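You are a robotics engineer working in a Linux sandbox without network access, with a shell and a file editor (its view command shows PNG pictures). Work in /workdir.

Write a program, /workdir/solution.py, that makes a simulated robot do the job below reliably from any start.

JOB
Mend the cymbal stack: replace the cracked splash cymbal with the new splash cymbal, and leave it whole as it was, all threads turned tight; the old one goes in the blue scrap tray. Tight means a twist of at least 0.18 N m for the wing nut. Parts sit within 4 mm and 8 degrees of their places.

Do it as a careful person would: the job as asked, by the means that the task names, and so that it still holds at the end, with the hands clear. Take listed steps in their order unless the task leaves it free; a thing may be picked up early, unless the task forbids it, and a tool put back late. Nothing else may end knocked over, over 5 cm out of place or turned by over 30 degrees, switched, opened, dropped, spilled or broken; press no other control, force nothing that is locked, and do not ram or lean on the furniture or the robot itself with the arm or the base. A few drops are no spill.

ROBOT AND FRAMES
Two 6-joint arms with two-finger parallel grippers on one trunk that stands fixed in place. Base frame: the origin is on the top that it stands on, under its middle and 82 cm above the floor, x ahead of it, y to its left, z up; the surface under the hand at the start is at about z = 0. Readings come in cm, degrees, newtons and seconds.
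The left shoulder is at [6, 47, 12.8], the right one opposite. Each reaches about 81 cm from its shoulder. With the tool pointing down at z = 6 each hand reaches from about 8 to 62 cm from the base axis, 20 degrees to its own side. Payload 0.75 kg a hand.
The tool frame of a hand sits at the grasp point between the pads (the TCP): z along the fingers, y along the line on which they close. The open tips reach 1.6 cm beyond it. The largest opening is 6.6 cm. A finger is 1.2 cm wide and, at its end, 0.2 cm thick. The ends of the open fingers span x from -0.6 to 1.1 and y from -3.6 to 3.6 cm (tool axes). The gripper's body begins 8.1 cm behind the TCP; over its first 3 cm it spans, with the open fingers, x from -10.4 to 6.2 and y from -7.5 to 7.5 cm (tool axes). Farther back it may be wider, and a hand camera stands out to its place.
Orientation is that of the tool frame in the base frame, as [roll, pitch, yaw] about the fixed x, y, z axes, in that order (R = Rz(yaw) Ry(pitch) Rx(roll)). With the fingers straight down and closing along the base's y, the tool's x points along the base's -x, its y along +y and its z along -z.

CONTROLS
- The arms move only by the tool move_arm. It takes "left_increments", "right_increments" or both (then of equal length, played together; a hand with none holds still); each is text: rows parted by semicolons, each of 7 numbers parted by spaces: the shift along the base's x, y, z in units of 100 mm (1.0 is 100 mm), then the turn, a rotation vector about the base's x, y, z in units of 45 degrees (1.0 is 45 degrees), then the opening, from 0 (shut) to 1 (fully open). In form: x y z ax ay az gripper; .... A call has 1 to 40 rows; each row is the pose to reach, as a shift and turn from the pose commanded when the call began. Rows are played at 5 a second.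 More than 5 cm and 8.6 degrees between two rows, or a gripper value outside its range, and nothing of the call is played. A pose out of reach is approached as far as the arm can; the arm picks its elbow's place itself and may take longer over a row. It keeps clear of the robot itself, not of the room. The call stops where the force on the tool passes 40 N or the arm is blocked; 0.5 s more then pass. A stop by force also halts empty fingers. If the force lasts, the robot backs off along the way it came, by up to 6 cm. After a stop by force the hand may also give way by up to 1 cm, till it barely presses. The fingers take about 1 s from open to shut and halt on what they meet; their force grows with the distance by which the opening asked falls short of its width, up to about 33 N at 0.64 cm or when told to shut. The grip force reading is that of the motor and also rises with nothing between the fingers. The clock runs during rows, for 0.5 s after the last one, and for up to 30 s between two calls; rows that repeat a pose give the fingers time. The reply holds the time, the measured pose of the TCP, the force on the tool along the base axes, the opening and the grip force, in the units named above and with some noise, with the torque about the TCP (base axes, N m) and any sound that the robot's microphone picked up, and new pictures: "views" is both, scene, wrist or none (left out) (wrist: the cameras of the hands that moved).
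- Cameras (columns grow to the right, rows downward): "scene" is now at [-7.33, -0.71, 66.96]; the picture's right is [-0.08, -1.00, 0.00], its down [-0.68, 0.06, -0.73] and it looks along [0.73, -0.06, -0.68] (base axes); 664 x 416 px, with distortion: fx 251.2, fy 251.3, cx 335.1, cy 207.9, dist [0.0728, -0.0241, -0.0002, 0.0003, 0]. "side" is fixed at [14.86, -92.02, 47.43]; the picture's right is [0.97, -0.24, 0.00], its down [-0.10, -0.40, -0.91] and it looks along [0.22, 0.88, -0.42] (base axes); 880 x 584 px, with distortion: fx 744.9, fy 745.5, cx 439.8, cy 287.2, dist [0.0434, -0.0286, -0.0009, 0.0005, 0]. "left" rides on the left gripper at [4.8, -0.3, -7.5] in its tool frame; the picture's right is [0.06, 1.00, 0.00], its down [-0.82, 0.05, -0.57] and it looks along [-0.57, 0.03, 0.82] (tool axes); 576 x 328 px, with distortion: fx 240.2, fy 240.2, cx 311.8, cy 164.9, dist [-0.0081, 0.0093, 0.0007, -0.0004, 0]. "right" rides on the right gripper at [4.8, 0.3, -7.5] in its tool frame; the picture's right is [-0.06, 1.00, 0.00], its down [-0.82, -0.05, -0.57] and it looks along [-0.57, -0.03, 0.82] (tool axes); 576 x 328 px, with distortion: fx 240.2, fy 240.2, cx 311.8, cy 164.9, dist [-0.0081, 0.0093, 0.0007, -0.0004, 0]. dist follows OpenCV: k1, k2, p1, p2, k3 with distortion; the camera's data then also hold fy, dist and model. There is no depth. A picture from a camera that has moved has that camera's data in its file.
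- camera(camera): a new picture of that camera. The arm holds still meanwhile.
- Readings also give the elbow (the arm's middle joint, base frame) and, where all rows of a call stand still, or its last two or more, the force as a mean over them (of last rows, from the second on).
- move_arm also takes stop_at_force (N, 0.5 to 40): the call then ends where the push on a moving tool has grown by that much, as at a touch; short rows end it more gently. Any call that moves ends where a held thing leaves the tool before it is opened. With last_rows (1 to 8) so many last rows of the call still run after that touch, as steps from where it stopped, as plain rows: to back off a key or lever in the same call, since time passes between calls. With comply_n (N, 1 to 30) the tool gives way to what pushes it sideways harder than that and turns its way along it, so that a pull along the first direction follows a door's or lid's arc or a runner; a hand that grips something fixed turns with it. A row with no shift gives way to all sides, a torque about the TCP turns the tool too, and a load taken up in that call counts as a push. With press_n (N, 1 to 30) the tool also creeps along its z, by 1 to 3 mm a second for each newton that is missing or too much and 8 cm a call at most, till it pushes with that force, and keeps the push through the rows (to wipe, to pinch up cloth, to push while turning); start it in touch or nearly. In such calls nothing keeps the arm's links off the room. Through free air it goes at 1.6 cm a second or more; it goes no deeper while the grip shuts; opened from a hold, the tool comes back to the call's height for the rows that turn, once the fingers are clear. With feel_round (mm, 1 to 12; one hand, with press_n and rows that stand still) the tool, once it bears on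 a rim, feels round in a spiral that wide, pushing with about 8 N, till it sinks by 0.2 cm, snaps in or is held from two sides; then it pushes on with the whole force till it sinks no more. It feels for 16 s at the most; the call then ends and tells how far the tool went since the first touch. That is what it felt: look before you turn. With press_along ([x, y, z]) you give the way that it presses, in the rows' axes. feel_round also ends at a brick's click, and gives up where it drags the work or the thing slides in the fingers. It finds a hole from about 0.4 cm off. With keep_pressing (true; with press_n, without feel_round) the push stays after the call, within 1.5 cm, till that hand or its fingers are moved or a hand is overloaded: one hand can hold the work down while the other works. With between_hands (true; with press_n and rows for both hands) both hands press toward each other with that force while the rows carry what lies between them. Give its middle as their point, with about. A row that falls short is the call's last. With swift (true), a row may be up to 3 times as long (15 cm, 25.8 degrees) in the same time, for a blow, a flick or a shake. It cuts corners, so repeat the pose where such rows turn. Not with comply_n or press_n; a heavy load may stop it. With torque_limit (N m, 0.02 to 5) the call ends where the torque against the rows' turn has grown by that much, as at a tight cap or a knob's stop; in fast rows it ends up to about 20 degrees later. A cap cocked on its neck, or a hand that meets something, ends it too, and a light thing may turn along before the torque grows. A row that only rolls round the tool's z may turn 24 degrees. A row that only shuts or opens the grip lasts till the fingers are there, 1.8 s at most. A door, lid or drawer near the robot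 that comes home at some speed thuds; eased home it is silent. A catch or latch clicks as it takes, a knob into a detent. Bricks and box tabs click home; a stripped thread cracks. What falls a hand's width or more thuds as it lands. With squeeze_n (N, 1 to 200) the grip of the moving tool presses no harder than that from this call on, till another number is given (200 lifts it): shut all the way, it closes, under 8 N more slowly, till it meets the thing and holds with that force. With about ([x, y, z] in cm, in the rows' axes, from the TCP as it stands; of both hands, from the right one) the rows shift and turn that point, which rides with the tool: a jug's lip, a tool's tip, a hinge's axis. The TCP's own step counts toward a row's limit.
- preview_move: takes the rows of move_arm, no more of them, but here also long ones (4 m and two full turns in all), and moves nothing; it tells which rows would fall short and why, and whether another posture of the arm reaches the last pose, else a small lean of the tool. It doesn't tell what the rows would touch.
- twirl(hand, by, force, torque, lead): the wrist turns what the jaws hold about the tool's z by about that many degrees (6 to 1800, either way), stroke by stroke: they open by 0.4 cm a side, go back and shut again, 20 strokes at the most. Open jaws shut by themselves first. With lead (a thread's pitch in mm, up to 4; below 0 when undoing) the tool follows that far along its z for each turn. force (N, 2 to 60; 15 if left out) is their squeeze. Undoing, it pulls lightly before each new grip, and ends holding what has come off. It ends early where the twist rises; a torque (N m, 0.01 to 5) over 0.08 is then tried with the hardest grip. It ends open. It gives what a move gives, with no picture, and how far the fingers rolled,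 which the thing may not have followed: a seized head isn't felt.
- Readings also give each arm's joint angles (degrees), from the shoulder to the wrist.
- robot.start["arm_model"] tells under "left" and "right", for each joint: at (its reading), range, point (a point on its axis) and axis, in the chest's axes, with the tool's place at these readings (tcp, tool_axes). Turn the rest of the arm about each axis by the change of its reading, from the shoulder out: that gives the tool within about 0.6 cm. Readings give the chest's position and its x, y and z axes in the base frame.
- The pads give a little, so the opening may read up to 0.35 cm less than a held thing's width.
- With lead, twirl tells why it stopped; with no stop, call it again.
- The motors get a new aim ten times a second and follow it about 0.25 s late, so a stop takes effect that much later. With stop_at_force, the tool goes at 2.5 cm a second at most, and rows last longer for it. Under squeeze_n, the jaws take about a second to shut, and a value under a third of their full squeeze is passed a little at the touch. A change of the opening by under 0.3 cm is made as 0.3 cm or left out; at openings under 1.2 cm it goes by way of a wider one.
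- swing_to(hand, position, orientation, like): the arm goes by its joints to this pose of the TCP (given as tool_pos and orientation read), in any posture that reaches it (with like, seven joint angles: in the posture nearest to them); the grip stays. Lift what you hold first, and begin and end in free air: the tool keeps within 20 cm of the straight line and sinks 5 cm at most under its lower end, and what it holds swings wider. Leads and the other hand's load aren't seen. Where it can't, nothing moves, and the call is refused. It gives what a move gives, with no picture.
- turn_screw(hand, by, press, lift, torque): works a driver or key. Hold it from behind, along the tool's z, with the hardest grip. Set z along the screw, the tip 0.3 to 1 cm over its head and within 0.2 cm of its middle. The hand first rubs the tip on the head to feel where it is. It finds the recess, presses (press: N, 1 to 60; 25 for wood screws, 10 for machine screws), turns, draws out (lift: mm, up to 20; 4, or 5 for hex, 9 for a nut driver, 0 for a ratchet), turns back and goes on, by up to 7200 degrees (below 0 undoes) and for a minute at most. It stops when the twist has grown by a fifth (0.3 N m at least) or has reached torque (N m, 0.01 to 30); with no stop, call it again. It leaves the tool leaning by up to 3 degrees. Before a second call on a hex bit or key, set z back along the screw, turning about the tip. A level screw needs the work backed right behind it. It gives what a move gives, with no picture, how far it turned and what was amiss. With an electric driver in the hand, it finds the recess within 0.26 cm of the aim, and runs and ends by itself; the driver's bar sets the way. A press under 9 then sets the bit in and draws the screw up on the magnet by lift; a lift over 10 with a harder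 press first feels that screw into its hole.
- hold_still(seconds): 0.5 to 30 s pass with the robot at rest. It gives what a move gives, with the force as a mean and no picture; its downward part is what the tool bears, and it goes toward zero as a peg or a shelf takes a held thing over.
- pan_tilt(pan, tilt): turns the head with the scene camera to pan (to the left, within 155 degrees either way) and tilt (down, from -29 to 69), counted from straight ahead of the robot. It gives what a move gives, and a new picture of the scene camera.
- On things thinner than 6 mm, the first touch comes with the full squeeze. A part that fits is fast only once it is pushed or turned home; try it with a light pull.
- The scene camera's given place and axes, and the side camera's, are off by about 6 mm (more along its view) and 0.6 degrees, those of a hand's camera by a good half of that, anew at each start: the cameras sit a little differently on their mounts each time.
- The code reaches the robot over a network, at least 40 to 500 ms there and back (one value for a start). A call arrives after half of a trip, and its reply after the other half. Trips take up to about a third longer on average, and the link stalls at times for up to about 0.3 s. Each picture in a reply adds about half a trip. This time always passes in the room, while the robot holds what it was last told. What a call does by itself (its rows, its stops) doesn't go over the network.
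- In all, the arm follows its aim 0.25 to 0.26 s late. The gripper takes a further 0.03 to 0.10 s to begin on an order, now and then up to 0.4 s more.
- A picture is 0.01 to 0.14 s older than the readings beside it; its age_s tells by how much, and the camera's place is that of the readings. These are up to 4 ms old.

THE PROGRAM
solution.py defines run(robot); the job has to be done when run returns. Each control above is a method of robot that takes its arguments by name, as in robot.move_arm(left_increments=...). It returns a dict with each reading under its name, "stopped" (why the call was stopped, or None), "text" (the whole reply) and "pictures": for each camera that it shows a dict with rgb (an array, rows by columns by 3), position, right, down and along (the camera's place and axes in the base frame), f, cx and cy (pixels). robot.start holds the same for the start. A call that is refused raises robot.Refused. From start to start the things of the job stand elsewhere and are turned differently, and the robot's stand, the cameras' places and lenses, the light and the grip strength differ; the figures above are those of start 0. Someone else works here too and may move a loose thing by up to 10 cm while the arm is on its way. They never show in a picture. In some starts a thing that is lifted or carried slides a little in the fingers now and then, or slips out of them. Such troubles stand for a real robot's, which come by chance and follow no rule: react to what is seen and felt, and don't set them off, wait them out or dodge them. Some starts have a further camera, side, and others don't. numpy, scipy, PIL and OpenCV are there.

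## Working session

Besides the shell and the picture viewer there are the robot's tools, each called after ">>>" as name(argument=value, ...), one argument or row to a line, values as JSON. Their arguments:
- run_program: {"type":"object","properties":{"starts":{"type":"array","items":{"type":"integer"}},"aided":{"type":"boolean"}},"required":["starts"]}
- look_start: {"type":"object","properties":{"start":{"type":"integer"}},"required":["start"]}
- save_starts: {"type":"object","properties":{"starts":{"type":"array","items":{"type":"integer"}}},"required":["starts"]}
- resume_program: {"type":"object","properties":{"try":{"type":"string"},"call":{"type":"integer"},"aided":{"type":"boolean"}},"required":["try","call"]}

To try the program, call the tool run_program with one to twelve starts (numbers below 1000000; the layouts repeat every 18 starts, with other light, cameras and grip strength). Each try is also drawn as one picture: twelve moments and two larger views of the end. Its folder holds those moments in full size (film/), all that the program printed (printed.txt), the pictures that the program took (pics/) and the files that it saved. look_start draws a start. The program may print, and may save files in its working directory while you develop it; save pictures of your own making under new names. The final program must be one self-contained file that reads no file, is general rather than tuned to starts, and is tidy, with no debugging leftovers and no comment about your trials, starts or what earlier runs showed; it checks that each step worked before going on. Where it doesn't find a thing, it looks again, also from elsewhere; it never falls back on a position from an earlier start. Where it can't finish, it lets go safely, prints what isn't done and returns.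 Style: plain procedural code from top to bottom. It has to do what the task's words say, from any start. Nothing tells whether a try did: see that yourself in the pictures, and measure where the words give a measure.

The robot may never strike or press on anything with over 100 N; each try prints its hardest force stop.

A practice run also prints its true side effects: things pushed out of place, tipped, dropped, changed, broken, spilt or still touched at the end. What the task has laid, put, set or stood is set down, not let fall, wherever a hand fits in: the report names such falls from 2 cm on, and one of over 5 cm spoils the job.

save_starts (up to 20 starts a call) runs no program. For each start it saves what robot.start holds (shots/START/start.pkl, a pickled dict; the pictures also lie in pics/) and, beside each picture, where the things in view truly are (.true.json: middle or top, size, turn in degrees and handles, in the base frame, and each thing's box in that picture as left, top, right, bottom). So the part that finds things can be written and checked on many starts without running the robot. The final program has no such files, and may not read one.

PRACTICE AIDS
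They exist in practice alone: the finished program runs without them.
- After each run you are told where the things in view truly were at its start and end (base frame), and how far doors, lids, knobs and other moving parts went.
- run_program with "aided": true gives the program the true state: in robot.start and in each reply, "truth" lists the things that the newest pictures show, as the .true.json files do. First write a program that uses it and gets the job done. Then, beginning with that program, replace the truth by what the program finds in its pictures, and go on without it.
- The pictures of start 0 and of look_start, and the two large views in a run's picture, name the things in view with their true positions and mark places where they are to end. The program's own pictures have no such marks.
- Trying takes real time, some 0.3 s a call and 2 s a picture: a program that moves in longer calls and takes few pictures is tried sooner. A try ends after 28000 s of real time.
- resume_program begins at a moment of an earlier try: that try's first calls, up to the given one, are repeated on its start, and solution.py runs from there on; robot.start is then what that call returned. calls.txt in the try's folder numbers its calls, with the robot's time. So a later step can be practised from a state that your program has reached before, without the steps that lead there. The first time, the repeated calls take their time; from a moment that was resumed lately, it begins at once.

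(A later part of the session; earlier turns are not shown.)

```bash
cd /workdir && cat src/c_room.py src/d_see.py src/d_see_parts.py
```

```text
# ---------------------------------------------------------------------- keeping clear of things

# Points on the hand's surface in the tool frame: rail, cameras and wrist.
HAND_POINTS = np.array(
    [(x, y, z) for x in (-2.4, 2.4) for y in (-7.5, -3.7, 0, 3.7, 7.5) for z in (-7.9, -10.9)]
    + [(x, y, z) for x in (-10.4, -7) for y in (-2.5, 2.5) for z in (-9, -14.5)]
    + [(6.2, y, z) for y in (-1.3, 1.3) for z in (-7, -10)]
    + [(x, y, z) for x in (-3.2, 3.2) for y in (-3, 3) for z in (-14, -18, -22)], float)
# Sections through a finger: z, the span along x, and the thickness outward from the pad.
FINGER_SECTIONS = np.array([(-6.2, -2.4, 2.6, 2.5), (-4.2, -2.0, 3.0, 2.5), (-1.5, -1.4, 1.8, 1.3), (1.7, -0.45, 0.95, 0.25)])
FINGER = np.array([(np.interp(z, *FINGER_SECTIONS.T[[0, x]]), out * np.interp(z, *FINGER_SECTIONS.T[[0, 3]]), z)
                   for z in (1.7, 0.7, -0.4, -1.5, -2.8, -4.2, -6.2) for x in (1, 2) for out in (0, 1)])


def finger_points(width, side):
    return (FINGER + [0, width / 2, 0]) * [1, side, 1]


def cylinder_gap(points, middle, radius, low, high):
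    across = np.hypot(points[:, 0] - middle[0], points[:, 1] - middle[1]) - radius
    along = np.maximum(low - points[:, 2], points[:, 2] - high)
    return np.where((across > 0) & (along > 0), np.hypot(across, along), np.maximum(across, along))


def rod_gap(points, first, last, radius):
    share = np.clip((points - first) @ (last - first) / np.sum((last - first) ** 2), 0, 1)
    return np.linalg.norm(points - first - share[:, None] * (last - first), axis=1) - radius


def part_gap(part, points):
    local = carry(inverse(part.pose), points)
    out = np.hypot(local[:, 0], local[:, 1])
    top = np.interp(out, [3.0, 4.5, part.radius], [part.height, 0.6 * part.height, 0.2]) if part.is_cymbal else part.height
    return cylinder_gap(local, (0, 0), part.radius, 0, top)


def hand_points(arm, tool, fingers=True):
    points = [HAND_POINTS]
    if fingers:
        points += [finger_points(max(arm.width, 6.6 * arm.opening), side) for side in (1, -1)]
        if arm.held:
            points.append(carry(arm.held.in_hand, arm.held.hull))
    return carry(tool, np.vstack(points))


def things_gap(cell, points, but=None):
    """How far these points stay from the stand, the pegs, the tray's walls and the parts."""
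    local = carry(inverse(cell.board), points)
    gaps = [cylinder_gap(local, (0, 0), 6.6, 0, 3.5), cylinder_gap(local, (0, 0), 0.6, 0, ROD_TOP),
            cylinder_gap(local, NEW_PEG, 1.6, 0, 7.5), cylinder_gap(local, SPARE_PEG, 1.6, 0, 6.5)]
    x, y, z = carry(inverse(cell.tray), points).T
    gaps.append(np.maximum(np.abs(np.maximum(np.abs(x), np.abs(y)) - TRAY_WIDTH / 2 + 0.1) - 0.2, z - TRAY_TOP))
    gaps += [part_gap(part, points) for part in cell.parts if part.pose is not None and part is not but]
    return min(gap.min() for gap in gaps)


def floor_under(cell, points):
    in_tray = np.abs(carry(inverse(cell.tray), points)[..., :2]).max(axis=-1) < TRAY_WIDTH / 2
    on_mat = (np.abs(carry(inverse(cell.board), points)[..., :2] - MAT_MIDDLE) < np.array(MAT_SIZE) / 2).all(axis=-1)
    return np.where(in_tray, TRAY_FLOOR, np.where(on_mat, MAT_TOP, 0.0))


def room_gap(cell, points):
    """How far these points stay from the table, the things on it, the leaflet, the wall and the mast."""
    x, y, z = carry(inverse(cell.board), points).T
    gaps = [z - MAT_TOP, rod_gap(points, np.zeros(3), cell.mast_top, 3.0), cylinder_gap(points, (0, 0), 5.5, 0, 9),
            np.maximum.reduce([0.83 * (13 - x) + 0.55 * z, z - 27, np.abs(y) - 34]), 33 - x]
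    gaps += [cylinder_gap(points, arm.points[0], 11, 0, 9) for arm in cell.arms.values()]
    return min(things_gap(cell, points), *(gap.min() for gap in gaps))


def clearance(cell, arm, angles, fingers=True):
    """The least room that the arm has at these angles; joints near a limit count as little room."""
    tool = true_tool(arm, angles)
    points = hand_points(arm, tool, fingers)
    joints = chain(arm, angles)[1]
    gaps = [room_gap(cell, points), room_gap(cell, joints[2:5]) - 3.5,
            rod_gap(points, joints[0], joints[1], 5.0).min(), rod_gap(points, joints[1], joints[2], 3.5).min(),
            (angles[4] - 12) / 2, (117 - angles[4]) / 2, (angles[2] - 20) / 2, (158 - angles[2]) / 2,
            (angles - arm.limits[:, 0]).min() / 2, (arm.limits[:, 1] - angles).min() / 2]
    other = other_arm(cell, arm)
    joints = chain(other, other.angles)[1]
    gaps += [rod_gap(points, joints[i], joints[j], 4.5).min() for i, j in ((1, 2), (2, 4))]
    others = hand_points(other, true_tool(other), fingers)
    gaps.append(np.sqrt(((points[:, None] - others) ** 2).sum(axis=2).min()) - 2)
    return min(gaps)


def other_arm(cell, arm):
    return cell.arms["left" if arm.name == "right" else "right"]


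def line_is_clear(cell, arm, first, last, least):
    """The line keeps 2.5 cm of room; near an end, no less than that end has."""
    count = int(np.abs((last - first) * [1, 1, 1, 0.5, 0.5, 0.3]).max() / 2.5) + 2
    for k in sorted(range(1, count), key=lambda k: k % 4):
        wanted = min(2.5, least[0] - 0.2 + 0.3 * k, least[1] - 0.2 + 0.3 * (count - k))
        if clearance(cell, arm, first + (last - first) * k / count) < wanted:
            return False
    return True


def route(cell, arm, goal):
    """Corners in joint space of a clear way to the goal, or None."""
    first = arm.angles
    room = clearance(cell, arm, first), clearance(cell, arm, goal)
    if line_is_clear(cell, arm, first, goal, room):
        return [goal]
    chance = np.random.default_rng(0)
    ends = [[], []]
    for attempt in range(400):
        via = between(true_tool(arm, first), true_tool(arm, goal), chance.uniform(-0.1, 1.1))
        via = nudge(np.r_[chance.normal([0, 0, 8], 5), chance.normal(0, 12, 3)], via[:3, 3]) @ via
        via = angles_for(arm, via) if attempt % 2 else first + (goal - first) * chance.uniform() + chance.normal(
            [0, -8, -8, 0, 0, 0], 15)
        if via is None or clearance(cell, arm, via) < 3:
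            continue
        reached = line_is_clear(cell, arm, first, via, (room[0], 3)), line_is_clear(cell, arm, via, goal, (3, room[1]))
        if all(reached):
            return [via, goal]
        for end in (0, 1):
            if reached[end]:
                ends[end].append(via)
                for partner in ends[1 - end][:3]:
                    if line_is_clear(cell, arm, via, partner, (3, 3)):
                        return [via, partner, goal] if end == 0 else [partner, via, goal]
    return None


def travel(cell, arm, pose, opening=None):
    """Takes the tool to the pose by a clear way."""
    for attempt in range(3):
        if not arm.in_step:
            get_in_step(cell, arm)
        goal = angles_for(arm, pose)
        corners = None if goal is None else route(cell, arm, goal)
        if corners is None:
            trace("no route", arm.angles, goal, clearance(cell, arm, arm.angles), goal is not None and clearance(cell, arm, goal))  #dev
            break
        step = 2.0 if arm.held else 3.0
        path = sum((in_rows(arm, a, b, step) for a, b in zip([arm.angles] + corners, corners)), [])
        stopped = play(cell, arm, path, opening)
        if not stopped and np.linalg.norm(true_tool(arm)[:3, 3] - pose[:3, 3]) < 1.5:
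            return
    raise Missed(f"the {arm.name} arm finds no clear way")


# ------------------------------------------------------------------------------------ seeing

def given_pose(picture):
    return pose_of(picture["position"], axes_from(picture["along"], np.asarray(picture["right"], float)))


def view_of(picture, pose):
    shade = picture["rgb"].astype(np.float32) / 255
    return SimpleNamespace(
        pose=pose, focal=np.array([picture["f"], picture.get("fy", picture["f"])]),
        middle=np.array([picture["cx"], picture["cy"]]), lens=np.asarray(picture.get("dist", np.zeros(5)), float),
        shade=cv2.GaussianBlur(shade, (0, 0), 0.7), light=cv2.GaussianBlur(shade ** 2.2, (0, 0), 0.7),
        covered=np.zeros(shade.shape[:2], np.uint8))


def project(view, points):
    x, y, z = np.moveaxis(carry(inverse(view.pose), points), -1, 0)
    x, y = x / np.maximum(z, 0.01), y / np.maximum(z, 0.01)
    k1, k2, p1, p2, k3 = view.lens
    r2 = np.minimum(x * x + y * y, 3.0)
    scale = 1 + r2 * (k1 + r2 * (k2 + r2 * k3))
    bent = [x * scale + 2 * p1 * x * y + p2 * (r2 + 2 * x * x), y * scale + p1 * (r2 + 2 * y * y) + 2 * p2 * x * y]
    return np.stack(bent, axis=-1) * view.focal + view.middle


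def ray_through(view, pixel):
    flat = cv2.undistortPoints(((np.asarray(pixel, float) - view.middle) / view.focal).reshape(1, 1, 2),
                               np.eye(3), view.lens)
    return view.pose[:3, :3] @ unit(np.r_[flat.ravel(), 1])


def point_at_height(view, pixel, height):
    ray = ray_through(view, pixel)
    return view.pose[:3, 3] + ray * (height - view.pose[2, 3]) / ray[2]


def cover(view, points, margin):
    """Marks the part of the picture that these points span as not to be used."""
    points = points[carry(inverse(view.pose), points)[:, 2] > 0.8]
    if len(points) > 2:
        hull = cv2.convexHull(np.clip(project(view, points), -3000, 3000).round().astype(np.int32))
        cv2.fillConvexPoly(view.covered, hull, 1)
        cv2.polylines(view.covered, [hull], True, 1, 2 * margin)


def cover_robot(cell, view, own=None):
    for arm in cell.arms.values():
        tool = true_tool(arm)
        for side in (1, -1):
            cover(view, carry(tool, finger_points(arm.width, side)), 4 if arm is own else 2)
        if arm is not own:
            cover(view, carry(tool, HAND_POINTS[:20]), 2)
            cover(view, carry(tool, HAND_POINTS[20:]), 2)
            joints = chain(arm, arm.angles)[1]
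            box = 3.0 * np.array(list(product((-1, 1), repeat=3)))
            for first, last in ((1, 2), (2, 4)):
                cover(view, np.vstack([joints[first] + box, joints[last] + box]), 2)


def look(cell, name):
    """A new picture, with the camera's true pose as well as it is known."""
    picture = cell.robot.camera(camera=name)["pictures"][name]
    arm = cell.arms.get(name)
    if arm:
        read = given_pose(picture) @ inverse(arm.mount)
        miss = difference(read, chain(arm, arm.angles)[0])
        slope = jacobian(arm, arm.angles)
        arm.angles = arm.angles + np.linalg.solve(slope.T @ slope + 0.01 * np.eye(6), slope.T @ miss)
        view = view_of(picture, true_camera(arm, arm.angles, arm.errors))
        view.angles = arm.angles
    else:
        view = view_of(picture, cell.head_error @ given_pose(picture))
    cover_robot(cell, view, arm)
    return view


def sample(image, pixels):
    flat = pixels.reshape(-1, 2).astype(np.float32)
    padded = np.vstack([flat, np.zeros((-len(flat) % 1000, 2), np.float32)]).reshape(-1, 1000, 2)
    values = cv2.remap(image, padded, None, cv2.INTER_LINEAR, borderMode=cv2.BORDER_CONSTANT)
    return values.reshape(len(padded) * 1000, -1)[:len(flat)].reshape(*pixels.shape[:-1], -1)


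def in_sight(view, points):
    pixels = project(view, points)
    size = np.array(view.covered.shape[::-1])
    seen = ((pixels > 3) & (pixels < size - 4)).all(axis=-1) & (carry(inverse(view.pose), points)[..., 2] > 1)
    columns, rows = np.moveaxis(np.clip(pixels, 0, size - 1).round().astype(int), -1, 0)
    return seen & (view.covered[rows, columns] == 0)


# An outline is an array of points on edges, each paired with a point a little farther along.

def ring(pose, radius, height=0.0, count=90):
    angles = np.linspace(0, 2 * np.pi, count, endpoint=False)[:, None] + [0, 0.01 / radius]
    return carry(pose, np.stack([radius * np.cos(angles), radius * np.sin(angles), height + 0 * angles], axis=-1))


def segment(first, last, count):
    first, last = np.asarray(first, float), np.asarray(last, float)
    shares = (np.arange(count)[:, None] + 0.5) / count + [0, 0.01 / np.linalg.norm(last - first)]
    return first + shares[..., None] * (last - first)


def rectangle(pose, size, height, count, corner=0.0):
    x, y = size[0] / 2, size[1] / 2
    sides = [segment((x * s, (corner - y) * s, height), (x * s, (y - corner) * s, height), count) for s in (1, -1)]
    sides += [segment(((x - corner) * s, y * s, height), ((corner - x) * s, y * s, height), count) for s in (1, -1)]
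    return carry(pose, np.vstack(sides))


def behind_disc(eye, points, pose, radius):
    eye, points = carry(inverse(pose), eye), carry(inverse(pose), points)
    share = -eye[2] / (points[:, 2] - eye[2] + 1e-9)
    hits = eye + share[:, None] * (points - eye)
    return (share > 0) & (share < 0.99) & (np.hypot(hits[:, 0], hits[:, 1]) < radius)


def behind_solid(eye, points, solid):
    rate = (points - eye) @ solid.planes[:, :3].T
    share = -(solid.planes[:, :3] @ eye + solid.planes[:, 3] + 0.04) / (rate + 1e-12)
    return np.where(rate < 0, share, 0).max(axis=1) < np.minimum(np.where(rate < 0, 1, share).min(axis=1), 1)


def behind_part(eye, points, part, pose):
    if part.is_cymbal:
        return behind_disc(eye, points, pose, part.radius) | behind_disc(
            eye, points, pose @ pose_of(UP * 0.7 * part.height), 3.2)
    eye, points = carry(inverse(pose), eye), carry(inverse(pose), points)
    return np.any([behind_solid(eye, points, solid) for solid in part.solids], axis=0)


def unhidden(cell, view, outline, but=None):
    """Drops the points that lie behind a part."""
    for part in cell.parts:
        pose = pose_now(cell, part)
        if pose is not None and part is not but:
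            outline = outline[~behind_part(view.pose[:3, 3], outline[:, 0], part, pose)]
    return outline


def silhouette(eye, solid):
    rays = solid.corners - eye
    flat = rays @ axes_from(rays.mean(axis=0), np.array([0.31, 0.57, 0.76]))
    loop = solid.corners[ConvexHull(flat[:, :2] / flat[:, 2:]).vertices]
    return np.vstack([segment(a, b, 1 + int(np.linalg.norm(b - a) / 0.25)) for a, b in zip(loop, np.roll(loop, 1, axis=0))])


def outline_of(view, part, pose):
    """The edges that the part would show at this pose."""
    if part.is_cymbal:
        return ring(pose, part.radius, count=150)
    eye = carry(inverse(pose), view.pose[:3, 3])
    edges = np.vstack([silhouette(eye, solid) for solid in part.solids] + [part.creases])
    edges = edges[np.sort(np.unique((edges[:, 0] / 0.08).round(), axis=0, return_index=True)[1])]
    return carry(pose, edges[~behind_part(eye, edges[:, 0], part, np.eye(4))])


def holder_of(cell, part):
    return next((arm for arm in cell.arms.values() if arm.held is part), None)


def pose_now(cell, part):
    holder = holder_of(cell, part)
    return true_tool(holder) @ part.in_hand if holder else part.pose


def pixels_and_normals(view, outline):
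    pixels = project(view, outline)
    along = pixels[..., 1, :] - pixels[..., 0, :]
    along /= np.linalg.norm(along, axis=-1, keepdims=True) + 1e-12
    return pixels[..., 0, :], along[..., ::-1] * [1, -1]


def edge_directions(view, blur):
    """Per pixel, the doubled direction of the edge there, as a vector of length up to 1."""
    tone = cv2.GaussianBlur(np.log(view.shade + 0.08), (0, 0), blur)
    gx, gy = cv2.Sobel(tone, -1, 1, 0) / 8, cv2.Sobel(tone, -1, 0, 1) / 8
    energy = (gx * gx + gy * gy).sum(axis=2)
    gain = np.minimum(np.sqrt(energy) * blur / 0.12, 1) / (energy + 1e-9) * (view.covered == 0)
    return np.dstack([(gx * gx - gy * gy).sum(axis=2) * gain, 2 * (gx * gy).sum(axis=2) * gain]).astype(np.float32)


def agreement(field, pixels, normals):
    """How well outlines (along the last axis) lie on edges of their own direction."""
    found = sample(field, pixels)
    x, y = normals[..., 0], normals[..., 1]
    along = found[..., 0] * (x * x - y * y) + found[..., 1] * 2 * x * y
    return (along + along * along / (np.linalg.norm(found, axis=-1) + 1e-6) - 0.5 * np.linalg.norm(found, axis=-1)).sum(-1)


def moved_points(points, changes, pivot):
    """The points after each of many small motions."""
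    turns = np.radians(changes[:, 3:]).reshape(-1, *[1] * (points.ndim - 1), 3)
    once = np.cross(turns, points - pivot)
    return points + changes[:, :3].reshape(turns.shape) + once + np.cross(turns, once) / 2


def search_outline(view, outline, spread, pivot):
    """The motion, among many likely ones, that lays the outline best on the picture's edges."""
    chance = np.random.default_rng(0)
    outline = outline[::max(1, len(outline) // 160)]
    root = np.linalg.cholesky(spread + 1e-8 * np.eye(6))
    draws = chance.normal(size=(2500, 6)) * 1.2
    for blur, width in ((3.5, 0.35), (2.5, 0.18), (2.0, 0.08), (1.5, 0)):
        scores = agreement(edge_directions(view, blur),
                           *pixels_and_normals(view, moved_points(outline, draws @ root.T, pivot)))
        best = draws[np.argsort(0.1 * (draws ** 2).sum(axis=1) - scores)[:25]]
        draws = np.vstack([best, np.repeat(best, 24, axis=0) + chance.normal(size=(600, 6)) * width])
    return root @ best[0]


def nearest_edges(view, pixels, normals, reach):
    """The offset along each normal to the best edge within reach, and that edge's contrast."""
    offsets = np.arange(-reach - 1, reach + 1.01, 0.5)
    line = pixels[:, None] + offsets[:, None] * normals[:, None]
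    beside = normals[:, None, ::-1] * [1, -1]
    light = sum(sample(view.light, line + k * beside) for k in (-1.2, 0, 1.2)) / 3
    steps = np.linalg.norm(light[:, 2:] - light[:, :-2], axis=2)
    contrast = steps / (np.linalg.norm(light[:, 1:-1], axis=2) + 0.02)
    peak = (steps[:, 1:-1] >= steps[:, :-2]) & (steps[:, 1:-1] >= steps[:, 2:])
    merit = peak * (np.minimum(contrast, 0.2) + 0.1 * contrast)[:, 1:-1] * np.exp(-0.5 * (offsets[2:-2] / reach) ** 2)
    best, rows = merit.argmax(axis=1) + 1, np.arange(len(pixels))
    a, b, c = steps[rows, best - 1], steps[rows, best], steps[rows, best + 1]
    fine = np.clip(0.25 * (a - c) / np.minimum(a - 2 * b + c, -1e-9), -0.5, 0.5)
    return offsets[best + 1] + fine, contrast[rows, best] * (merit.max(axis=1) > 0)


def fit_outline(view, outline, spread, pivot, search=True):
    """Moves the outline onto the picture's edges; spread is the covariance of likely motions.

    Returns the motion, the information that the picture gives on it, and the share and the
    number of the visible points that then lie on an edge.
    """
    change = search_outline(view, outline, spread, pivot) if search and len(outline) else np.zeros(6)
    prior = np.linalg.inv(spread + 1e-8 * np.eye(6))
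    for reach, tolerance in ((5, 2.0), (4, 1.5), (3, 1.0), (2, 0.6), (2, 0.4), (2, 0.4), (2, 0.4)):
        moved = carry(nudge(change, pivot), outline)
        moved = moved[in_sight(view, moved[:, 0])]
        if len(moved) < 12:
            return SimpleNamespace(motion=np.eye(4), information=np.zeros((6, 6)), share=0.0, count=0, miss=1.0)
        pixels, normals = pixels_and_normals(view, moved)
        offsets, contrast = nearest_edges(view, pixels, normals, reach)
        nudged = project(view, moved_points(moved[:, 0], 1e-3 * np.eye(6), pivot + change[:3]))
        slope = ((nudged - pixels) * normals).sum(axis=2).T / 1e-3
        step = np.zeros(6)
        for _ in range(4):
            weights = np.minimum(contrast / 0.1, 1) ** 2 / (1 + ((offsets - slope @ step) / tolerance) ** 2) / tolerance
            information = slope.T @ (weights[:, None] * slope)
            step = np.linalg.solve(information + prior, slope.T @ (weights * offsets) - prior @ change)
        change = change + step
    on_edge = (np.abs(offsets) < 0.9) & (contrast > 0.05)
    return SimpleNamespace(motion=nudge(change, pivot), information=information, share=on_edge.mean(),
                           count=on_edge.sum(), miss=np.minimum(np.abs(offsets), 1).mean())


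def spread_of(*sizes, axes=np.eye(3)):
    turn = np.kron(np.eye(2), axes)
    return turn @ np.diag(np.array(sizes, float) ** 2) @ turn.T


# ------------------------------------------------------------------------------------- the parts

def solid_of(corners):
    return SimpleNamespace(corners=corners, planes=np.unique(ConvexHull(corners).equations.round(4), axis=0))


def drum(radius, low, high):
    count = 12 + 4 * int(radius * 4)
    return solid_of(np.vstack([ring(np.eye(4), radius, height, count)[:, 0] for height in (low, high)]))


def circles(*sizes):
    return np.vstack([ring(np.eye(4), radius, height, 12 + 4 * int(radius * 4)) for radius, height in sizes])


def cymbal(name, shape, seat):
    rings = ((1, 0, 18), (0.65, 0.3, 12), (0.3, 0.6, 6), (0.01, 1, 1))
    hull = np.vstack([ring(np.eye(4), out * shape.radius, up * shape.height, count)[:, 0] for out, up, count in rings])
    return SimpleNamespace(name=name, seat=seat, hull=hull, is_cymbal=True, entry=shape.height - 0.1, **vars(shape))


def small_part(name, seat, solids, creases, squeeze):
    corners = np.vstack([solid.corners for solid in solids])
    radius, height = np.hypot(corners[:, 0], corners[:, 1]).max(), corners[:, 2].max()
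    hull = np.vstack([ring(np.eye(4), radius, z, 6)[:, 0] for z in (0, height)])
    return SimpleNamespace(name=name, seat=seat, hull=hull, is_cymbal=False, entry=0.0, radius=radius, height=height,
                           solids=solids, creases=creases, squeeze=squeeze)


def squashed(part, share):
    """The soft part as it looks when it is pressed to this share of its width."""
    solids = [solid_of(solid.corners * [1, share, 1]) for solid in part.solids]
    return small_part(part.name, part.seat, solids, part.creases * [1, share, 1], part.squeeze)


def set_up_parts(cell):
    """A part's frame has its origin under its middle and z along its hole; the nut's wings lie along y."""
    wings = [solid_of(np.array(list(product((-0.22, 0.22), (0.85 * side, 2.57 * side), (0.85, 2.7))))) for side in (1, -1)]
    cell.nut = small_part("wing nut", NUT_SEAT, [drum(1.6, 0, 0.35), drum(0.9, 0.35, 2.0)] + wings,
                          circles((0.9, 2.0), (0.42, 2.0), (0.42, 0)), squeeze=200)
    cell.felt = small_part("red felt", FELT_SEAT, [drum(1.7, 0, 2.4)],
                           circles((1.7, 0), (1.7, 2.4), (0.56, 0), (0.56, 2.4)), squeeze=2.5)
    cell.bell = cymbal("bell cymbal", BELL, BELL_RIM)
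    cell.cracked = cymbal("cracked splash", SPLASH, SPLASH_RIM)
    cell.new = cymbal("new splash", SPLASH, SPLASH_RIM)
    cell.parts = [cell.nut, cell.bell, cell.felt, cell.cracked, cell.new]
    cell.order = [cell.new, cell.felt, cell.bell, cell.nut]
    cell.tight = False


def on_board(cell, x, y, z):
    return cell.board @ pose_of((x, y, z))


def lay_out(cell, board):
    """Puts all things where they belong on a board with this pose."""
    cell.board = board
    cell.tray = on_board(cell, *TRAY_MIDDLE, 0)
    for part in cell.parts:
        part.pose = on_board(cell, *NEW_PEG, NEW_RIM) if part is cell.new else on_board(cell, 0, 0, part.seat)
        part.last_place = part.pose[:3, 3]


def entry_of(cell, part):
    """Where the rod enters the part, counted from the rod's foot."""
    return carry(inverse(cell.board) @ pose_now(cell, part), UP * part.entry)


def round_rod(cell, part):
    x, y, z = entry_of(cell, part)
    return np.hypot(x, y) < 0.7 and 5 < z < ROD_TOP - 0.4


def on_rod(cell, part):
    return part.pose is not None and round_rod(cell, part)


def lean_of(part):
    return angle_between(part.pose[:3, 2], UP)


def in_tray(cell, part):
    if part.pose is None:
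        return False
    pose = inverse(cell.tray) @ part.pose
    return np.abs(pose[:2, 3]).max() < 2.2 and pose[2, 3] < TRAY_FLOOR + 0.7 and angle_between(pose[:3, 2], UP) < 5
```

```bash
cd /workdir && cat src/e_learn.py src/f_find.py
```

```text
# ----------------------------------------------------- finding the board, learning the arms' errors

def mat_outline(cell):
    return rectangle(on_board(cell, *MAT_MIDDLE, 0), MAT_SIZE, MAT_TOP - 0.08, 28)


def tray_outline(cell):
    return rectangle(cell.tray, (TRAY_WIDTH, TRAY_WIDTH), TRAY_TOP, 15, 2.0)


def landmarks(cell, view):
    """The edges of the mat and the rims of the cymbals that rest at known places."""
    mat = mat_outline(cell)
    mat = mat[~behind_disc(view.pose[:3, 3], mat[:, 0], cell.tray @ pose_of(UP * TRAY_TOP), 13.5)]
    rims = [ring(part.pose, part.radius) for part in cell.parts if part.is_cymbal and part.pose is not None]
    return unhidden(cell, view, np.vstack([mat] + rims))


def find_board_in(cell, view):
    """Looks for the stack's two rims on a grid of places, then for the board's turn about them."""
    field = edge_directions(view, 2.0)
    rims = np.vstack([ring(np.eye(4), BELL.radius, BELL_RIM, 30), ring(np.eye(4), SPLASH.radius, SPLASH_RIM, 30)])
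    places = np.array(list(product(np.arange(12, 60, 0.7), np.arange(-35, 35, 0.7), [0.0])))
    scores = agreement(field, *pixels_and_normals(view, rims + places[:, None, None]))
    guesses = []
    for _ in range(4):
        place = places[scores.argmax()]
        scores[np.linalg.norm(places - place, axis=1) < 4] = -np.inf
        for yaw in np.arange(-45, 45, 1.0):
            lay_out(cell, pose_of(place, rotation(UP * yaw)))
            guesses.append((agreement(field, *pixels_and_normals(view, landmarks(cell, view))), cell.board))
    lay_out(cell, max(guesses, key=lambda guess: guess[0])[1])
    fit = fit_outline(view, landmarks(cell, view), spread_of(0.6, 0.6, 0.6, 0.6, 0.6, 1.0), cell.board[:3, 3])
    if fit.share < 0.6 or fit.count < 150:
        return False
    seen = fit.motion @ cell.board
    levelling = turning(np.degrees(cross(seen[:3, 2], UP)), view.pose[:3, 3])
    cell.head_error = shifted(levelling, -UP * (levelling @ seen)[2, 3])
    lay_out(cell, cell.head_error @ seen)
    view.pose = cell.head_error @ view.pose
    return True


def find_board(cell):
    for pan, tilt in ((0, 55), (15, 50), (-15, 50), (0, 42), (0, 65)):
        take_readings(cell, cell.robot.pan_tilt(pan=pan, tilt=tilt))
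        cell.head_error = np.eye(4)
        view = look(cell, "scene")
        cell.mast_top = view.pose[:3, 3] - [2, 0, 0]
        if find_board_in(cell, view):
            return view
    raise Unfinished("the cymbal stack was not found")


def camera_slope(arm, angles, pivot):
    """How the camera moves with each of the arm's errors, as a motion about the pivot."""
    back = inverse(true_camera(arm, angles, arm.errors))
    return np.column_stack([change_of(true_camera(arm, angles, arm.errors + 1e-3 * e) @ back, pivot) / 1e-3
                            for e in np.eye(len(ERROR_SIZE))])


# What a single picture's pose may differ by from the arm's model.
JITTER = spread_of(0.04, 0.04, 0.04, 0.08, 0.08, 0.08)


def refit_errors(arm):
    for _ in range(3):
        information, pull = np.diag(ERROR_SIZE ** -2.0), -arm.errors / ERROR_SIZE ** 2
        for angles, camera, pivot, weight in arm.sightings:
            miss = change_of(camera @ inverse(true_camera(arm, angles, arm.errors)), pivot)
            slope = camera_slope(arm, angles, pivot)
            trust = 1 / (1 + miss @ weight @ miss / 40) if len(arm.sightings) > 3 else 1
            information += trust * slope.T @ weight @ slope
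            pull += trust * slope.T @ weight @ miss
        arm.errors, arm.spread = arm.errors + np.linalg.solve(information, pull), np.linalg.inv(information)


def learn_from(cell, arm, view):
    """Fits a hand camera's picture to the landmarks and improves the arm's model with it."""
    pivot = true_tool(arm, view.angles)[:3, 3]
    slope = camera_slope(arm, view.angles, pivot)
    spread = slope @ arm.spread @ slope.T + 16 * JITTER
    for stage in range(2):
        fit = fit_outline(view, landmarks(cell, view), spread * (1, 4)[stage], pivot, search=stage == 0)
        if fit.share < 0.65 or fit.count < 80:
            view.pose = true_camera(arm, view.angles, arm.errors)
            print("rejected", fit.share, fit.count)  #dev
            return False
        view.pose = inverse(fit.motion) @ view.pose
    weight = np.linalg.inv(np.linalg.inv(fit.information + 1e-3 * np.eye(6)) + JITTER)
    trace("learn", arm.name, miss=change_of(view.pose @ inverse(true_camera(arm, view.angles, arm.errors)), pivot), share=fit.share, count=fit.count)  #dev
    arm.sightings.append((view.angles, view.pose, pivot, weight))
    refit_errors(arm)
    return True


def aimed_at(target, axes, distance, aside=20.0):
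    """The tool pose with these axes whose camera sees the target above the fingertips."""
    sight = axes @ [-np.sin(np.radians(aside)), 0, np.cos(np.radians(aside))]
    return pose_of(target - distance * sight - axes @ [4.8, 0, -7.5], axes)


def rest_pose(arm):
    return pose_of((24, 37 * arm.side, 30), tool_axes(0, 90, 0))


def learn_arm(cell, arm):
    """Looks at the cymbals from many postures, like those that the work needs."""
    stack = on_board(cell, 0, 0, 7)[:3, 3]
    outward = azimuth_of(stack - arm.points[0])
    inward = -90 * arm.side
    beside = on_board(cell, *(NEW_PEG if arm.side > 0 else (0, -8)), 5)[:3, 3]
    stations = [(stack, (outward, 75, 0), 30), (stack, (outward, 85, 100), 22), (stack, (outward, 85, -100), 22),
                (stack, (inward, 55, 90), 24), (stack, (inward, 30, 90 * -arm.side), 28),
                (beside, (inward, 40, 90 * -arm.side), 26), (beside, (inward, 45, 90 * arm.side), 24),
                (stack, (inward, 35, 90 * arm.side), 24), (stack, (outward, 60, 160), 24),
                (stack, (outward + 40 * arm.side, 65, 0), 22)]
    for target, (azimuth, pitch, roll), distance in stations:
        for farther, lean in product((0, 4, 8), (0, -12, 12, -25)):
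            pose = aimed_at(target, tool_axes(azimuth, pitch + lean, roll), distance + farther)
            angles = angles_for(arm, pose)
            if angles is not None and clearance(cell, arm, angles) > 3.5:
                travel(cell, arm, pose)
                learn_from(cell, arm, look(cell, arm.name))
                break
    if len(arm.sightings) < 5:
        raise Unfinished(f"the {arm.name} hand's camera does not make out the cymbals")


# ------------------------------------------------------------------------- finding the parts again

def fit_part(cell, view, part, guesses, spread, pivot=None, shape=None, search=True):
    """The pose near one of these at which the part lies on the picture's edges, and how well it does."""
    fits = []
    for searching, pose in product((False, True) if search else (False,), guesses):
        middle = carry(pose, UP * part.height / 2) if pivot is None else pivot
        for stage in (searching, False):
            outline = unhidden(cell, view, outline_of(view, shape or part, pose), but=part)
            fit = fit_outline(view, outline, spread, middle, stage)
            pose = fit.pose = fit.motion @ pose
        fit.good = fit.share > (0.7 if part.is_cymbal else 0.5) and fit.count > 40
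        fit.good &= part is not cell.felt or redness(view, carry(pose, UP * 1.6)) > 0.1
        fits.append(fit)
        if fit.good and fit.share > 0.93:
            break
    fit = max(fits, key=lambda fit: (fit.good, fit.share))
    trace("fit", part.name, carry(inverse(cell.board), fit.pose[:3, 3]), rotation_vector(fit.pose), share=fit.share, n=fit.count, miss=fit.miss)  #dev
    return fit


def redness(view, points):
    red, green, blue = np.moveaxis(sample(cv2.blur(view.shade, (5, 5)), project(view, points)), -1, 0)
    return (red - 2 * green + blue) / (red + 0.02)


def see_again(cell, view, part, shift=0.4, lean=2.0, guesses=None):
    """Corrects the pose of a resting part from a picture. Tells whether the part is there."""
    spread = spread_of(shift, shift, 0.2, lean, lean, 10 if part is cell.nut else 0.01)
    fit = fit_part(cell, view, part, guesses or [part.pose], spread)
    note(cell, "again", view, part, fit.pose)  #dev
    if fit.good:
        part.pose, part.last_place = fit.pose, fit.pose[:3, 3]
    return fit.good


def see_held(cell, arm):
    """Measures how the part sits in the fingers: a cymbal from the head, the others from the hand."""
    part = arm.held
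    view = look(cell, "scene" if part.is_cymbal else arm.name)
    tool = true_tool(arm)
    pivot, pose = carry(tool, UP * 0.6), tool @ part.in_hand
    fits = []
    for wide in (1, 3):
        sizes = (0.3, 0.1, 0.3, 2.0, 2.0, 1.0) if part.is_cymbal else (0.15, 0.03, 0.15, 0.7, 3.0, 1.0)
        spread = spread_of(*np.multiply(sizes, wide), axes=tool[:3, :3])
        shape = squashed(part, 0.92) if part is cell.felt else part
        fits.append(fit_part(cell, view, part, [pose], spread, pivot, shape))
        if fits[-1].share > 0.8:
            break
    fit = max(fits, key=lambda fit: fit.share)
    if part is cell.felt:
        fits = [fit_part(cell, view, part, [fit.pose], spread, pivot, squashed(part, share), search=False)
                for share in np.arange(0.83, 1.0, 0.02)]
        fit = min(fits, key=lambda fit: fit.miss)
    note(cell, "held", view, part, fit.pose)  #dev
    trace("held change", change_of(inverse(tool) @ fit.pose @ inverse(part.in_hand), part.in_hand[:3, 3]))  #dev
    if fit.good:
        part.in_hand = inverse(tool) @ fit.pose
    return fit.good


def resting_axes(cell, part):
    """The ways in which the part may lie on a flat top, each with the height of its origin."""
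    if part is cell.nut:
        return [(rotation(UP * spin), 0.0) for spin in range(0, 180, 15)]
    return [(np.eye(3), 0.0)]


def poses_on_rod(cell, part):
    spins = range(0, 180, 30) if part is cell.nut else [0]
    return [on_board(cell, 0, 0, part.seat + rise) @ turning(UP * spin) for spin in spins for rise in (0, 0.7)]


def search_view(cell, view, part, around, reach):
    """Tries the part's outline at all places near this one and fits it at the likeliest."""
    field = edge_directions(view, 2.0)
    tile = np.array(list(product(np.arange(-3, 3, 0.3), np.arange(-3, 3, 0.3), [0.0])))
    steps = np.arange(-round(reach / 6), round(reach / 6) + 1) * 6
    guesses = []
    for middle in np.array(list(product(steps + around[0], steps + around[1], [0.0]))):
        places = middle + tile
        places[:, 2] = floor_under(cell, places)
        places = places[in_sight(view, places + UP)]
        if part is cell.felt and len(places):
            places = places[redness(view, places + UP * 1.6) > 0.1]
        for axes, height in resting_axes(cell, part) if len(places) else []:
            outline = outline_of(view, part, pose_of(places.mean(axis=0) + UP * height, axes)) - places.mean(axis=0)
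            outline = outline[::1 + len(outline) // 70]
            scores = agreement(field, *pixels_and_normals(view, outline + places[:, None, None])) / len(outline)
            guesses.append((scores.max(), pose_of(places[scores.argmax()] + UP * height, axes)))
    guesses.sort(key=lambda guess: -guess[0])
    trace("guesses", [(round(float(g[0]), 2), carry(inverse(cell.board), g[1][:3, 3]).round(1).tolist()) for g in guesses[:4]])  #dev
    return bool(guesses) and see_again(cell, view, part, 0.25, 1.0, [pose for score, pose in guesses[:4]])


def look_from(cell, arm, target, distance, turns=(0, 30, -30, 60, -60)):
    """A picture of the target by this hand's camera, or None if the hand cannot get there."""
    outward = azimuth_of(target - arm.points[0])
    for turn, pitch, roll in product(turns, (65, 80, 50, 35), (0, 180)):
        pose = aimed_at(target, tool_axes(outward + turn, pitch, roll), distance, 25)
        angles = angles_for(arm, pose)
        if angles is not None and clearance(cell, arm, angles) > 3:
            travel(cell, arm, pose)
            return look(cell, arm.name)
    return None


def find_part(cell, part):
    """Looks for a part that is not where it was: on the rod, near its last place, then all over."""
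    part.pose = None
    free = [arm for arm in cell.arms.values() if not arm.held]
    around = part.last_place * [1, 1, 0] + UP
    for arm in free:
        set_fingers(cell, arm, 1.0)
    stations = [(around, 28, (0, 30, -30)), (around, 30, (50, 70)), (around, 30, (-50, -70))]
    stations += [(on_board(cell, x, y, 1)[:3, 3], 32, (0, 30, -30)) for x in (-14, 4) for y in (0, -22, 22)]
    for target, distance, turns in stations:
        arm = min(free, key=lambda arm: np.linalg.norm(target - arm.points[0]))
        view = look_from(cell, arm, target, distance, turns)
        if view is None:
            continue
        if np.linalg.norm(carry(inverse(cell.board), around)[:2]) < 3:
            if see_again(cell, view, part, 0.15, 4, poses_on_rod(cell, part)) and on_rod(cell, part):
                return
            part.pose = None
        if search_view(cell, view, part, target, 18):
            return
    raise Unfinished(f"the {part.name} was not found again")


def see_tray(cell):
    """Corrects the tray's pose from the head's picture. Tells how far it had moved, or None."""
    view = look(cell, "scene")
    for shift, turn in ((0.4, 1.5), (4, 10)):
        outline = unhidden(cell, view, tray_outline(cell))
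        fit = fit_outline(view, outline, spread_of(shift, shift, 0.05, 0.1, 0.1, turn), cell.tray[:3, 3])
        trace("tray", change_of(fit.motion, cell.tray[:3, 3]), share=fit.share, n=fit.count)  #dev
        if fit.share > 0.65 and fit.count > 20:
            before, cell.tray = cell.tray, fit.motion @ cell.tray
            return np.linalg.norm(cell.tray[:3, 3] - before[:3, 3])
    return None
```

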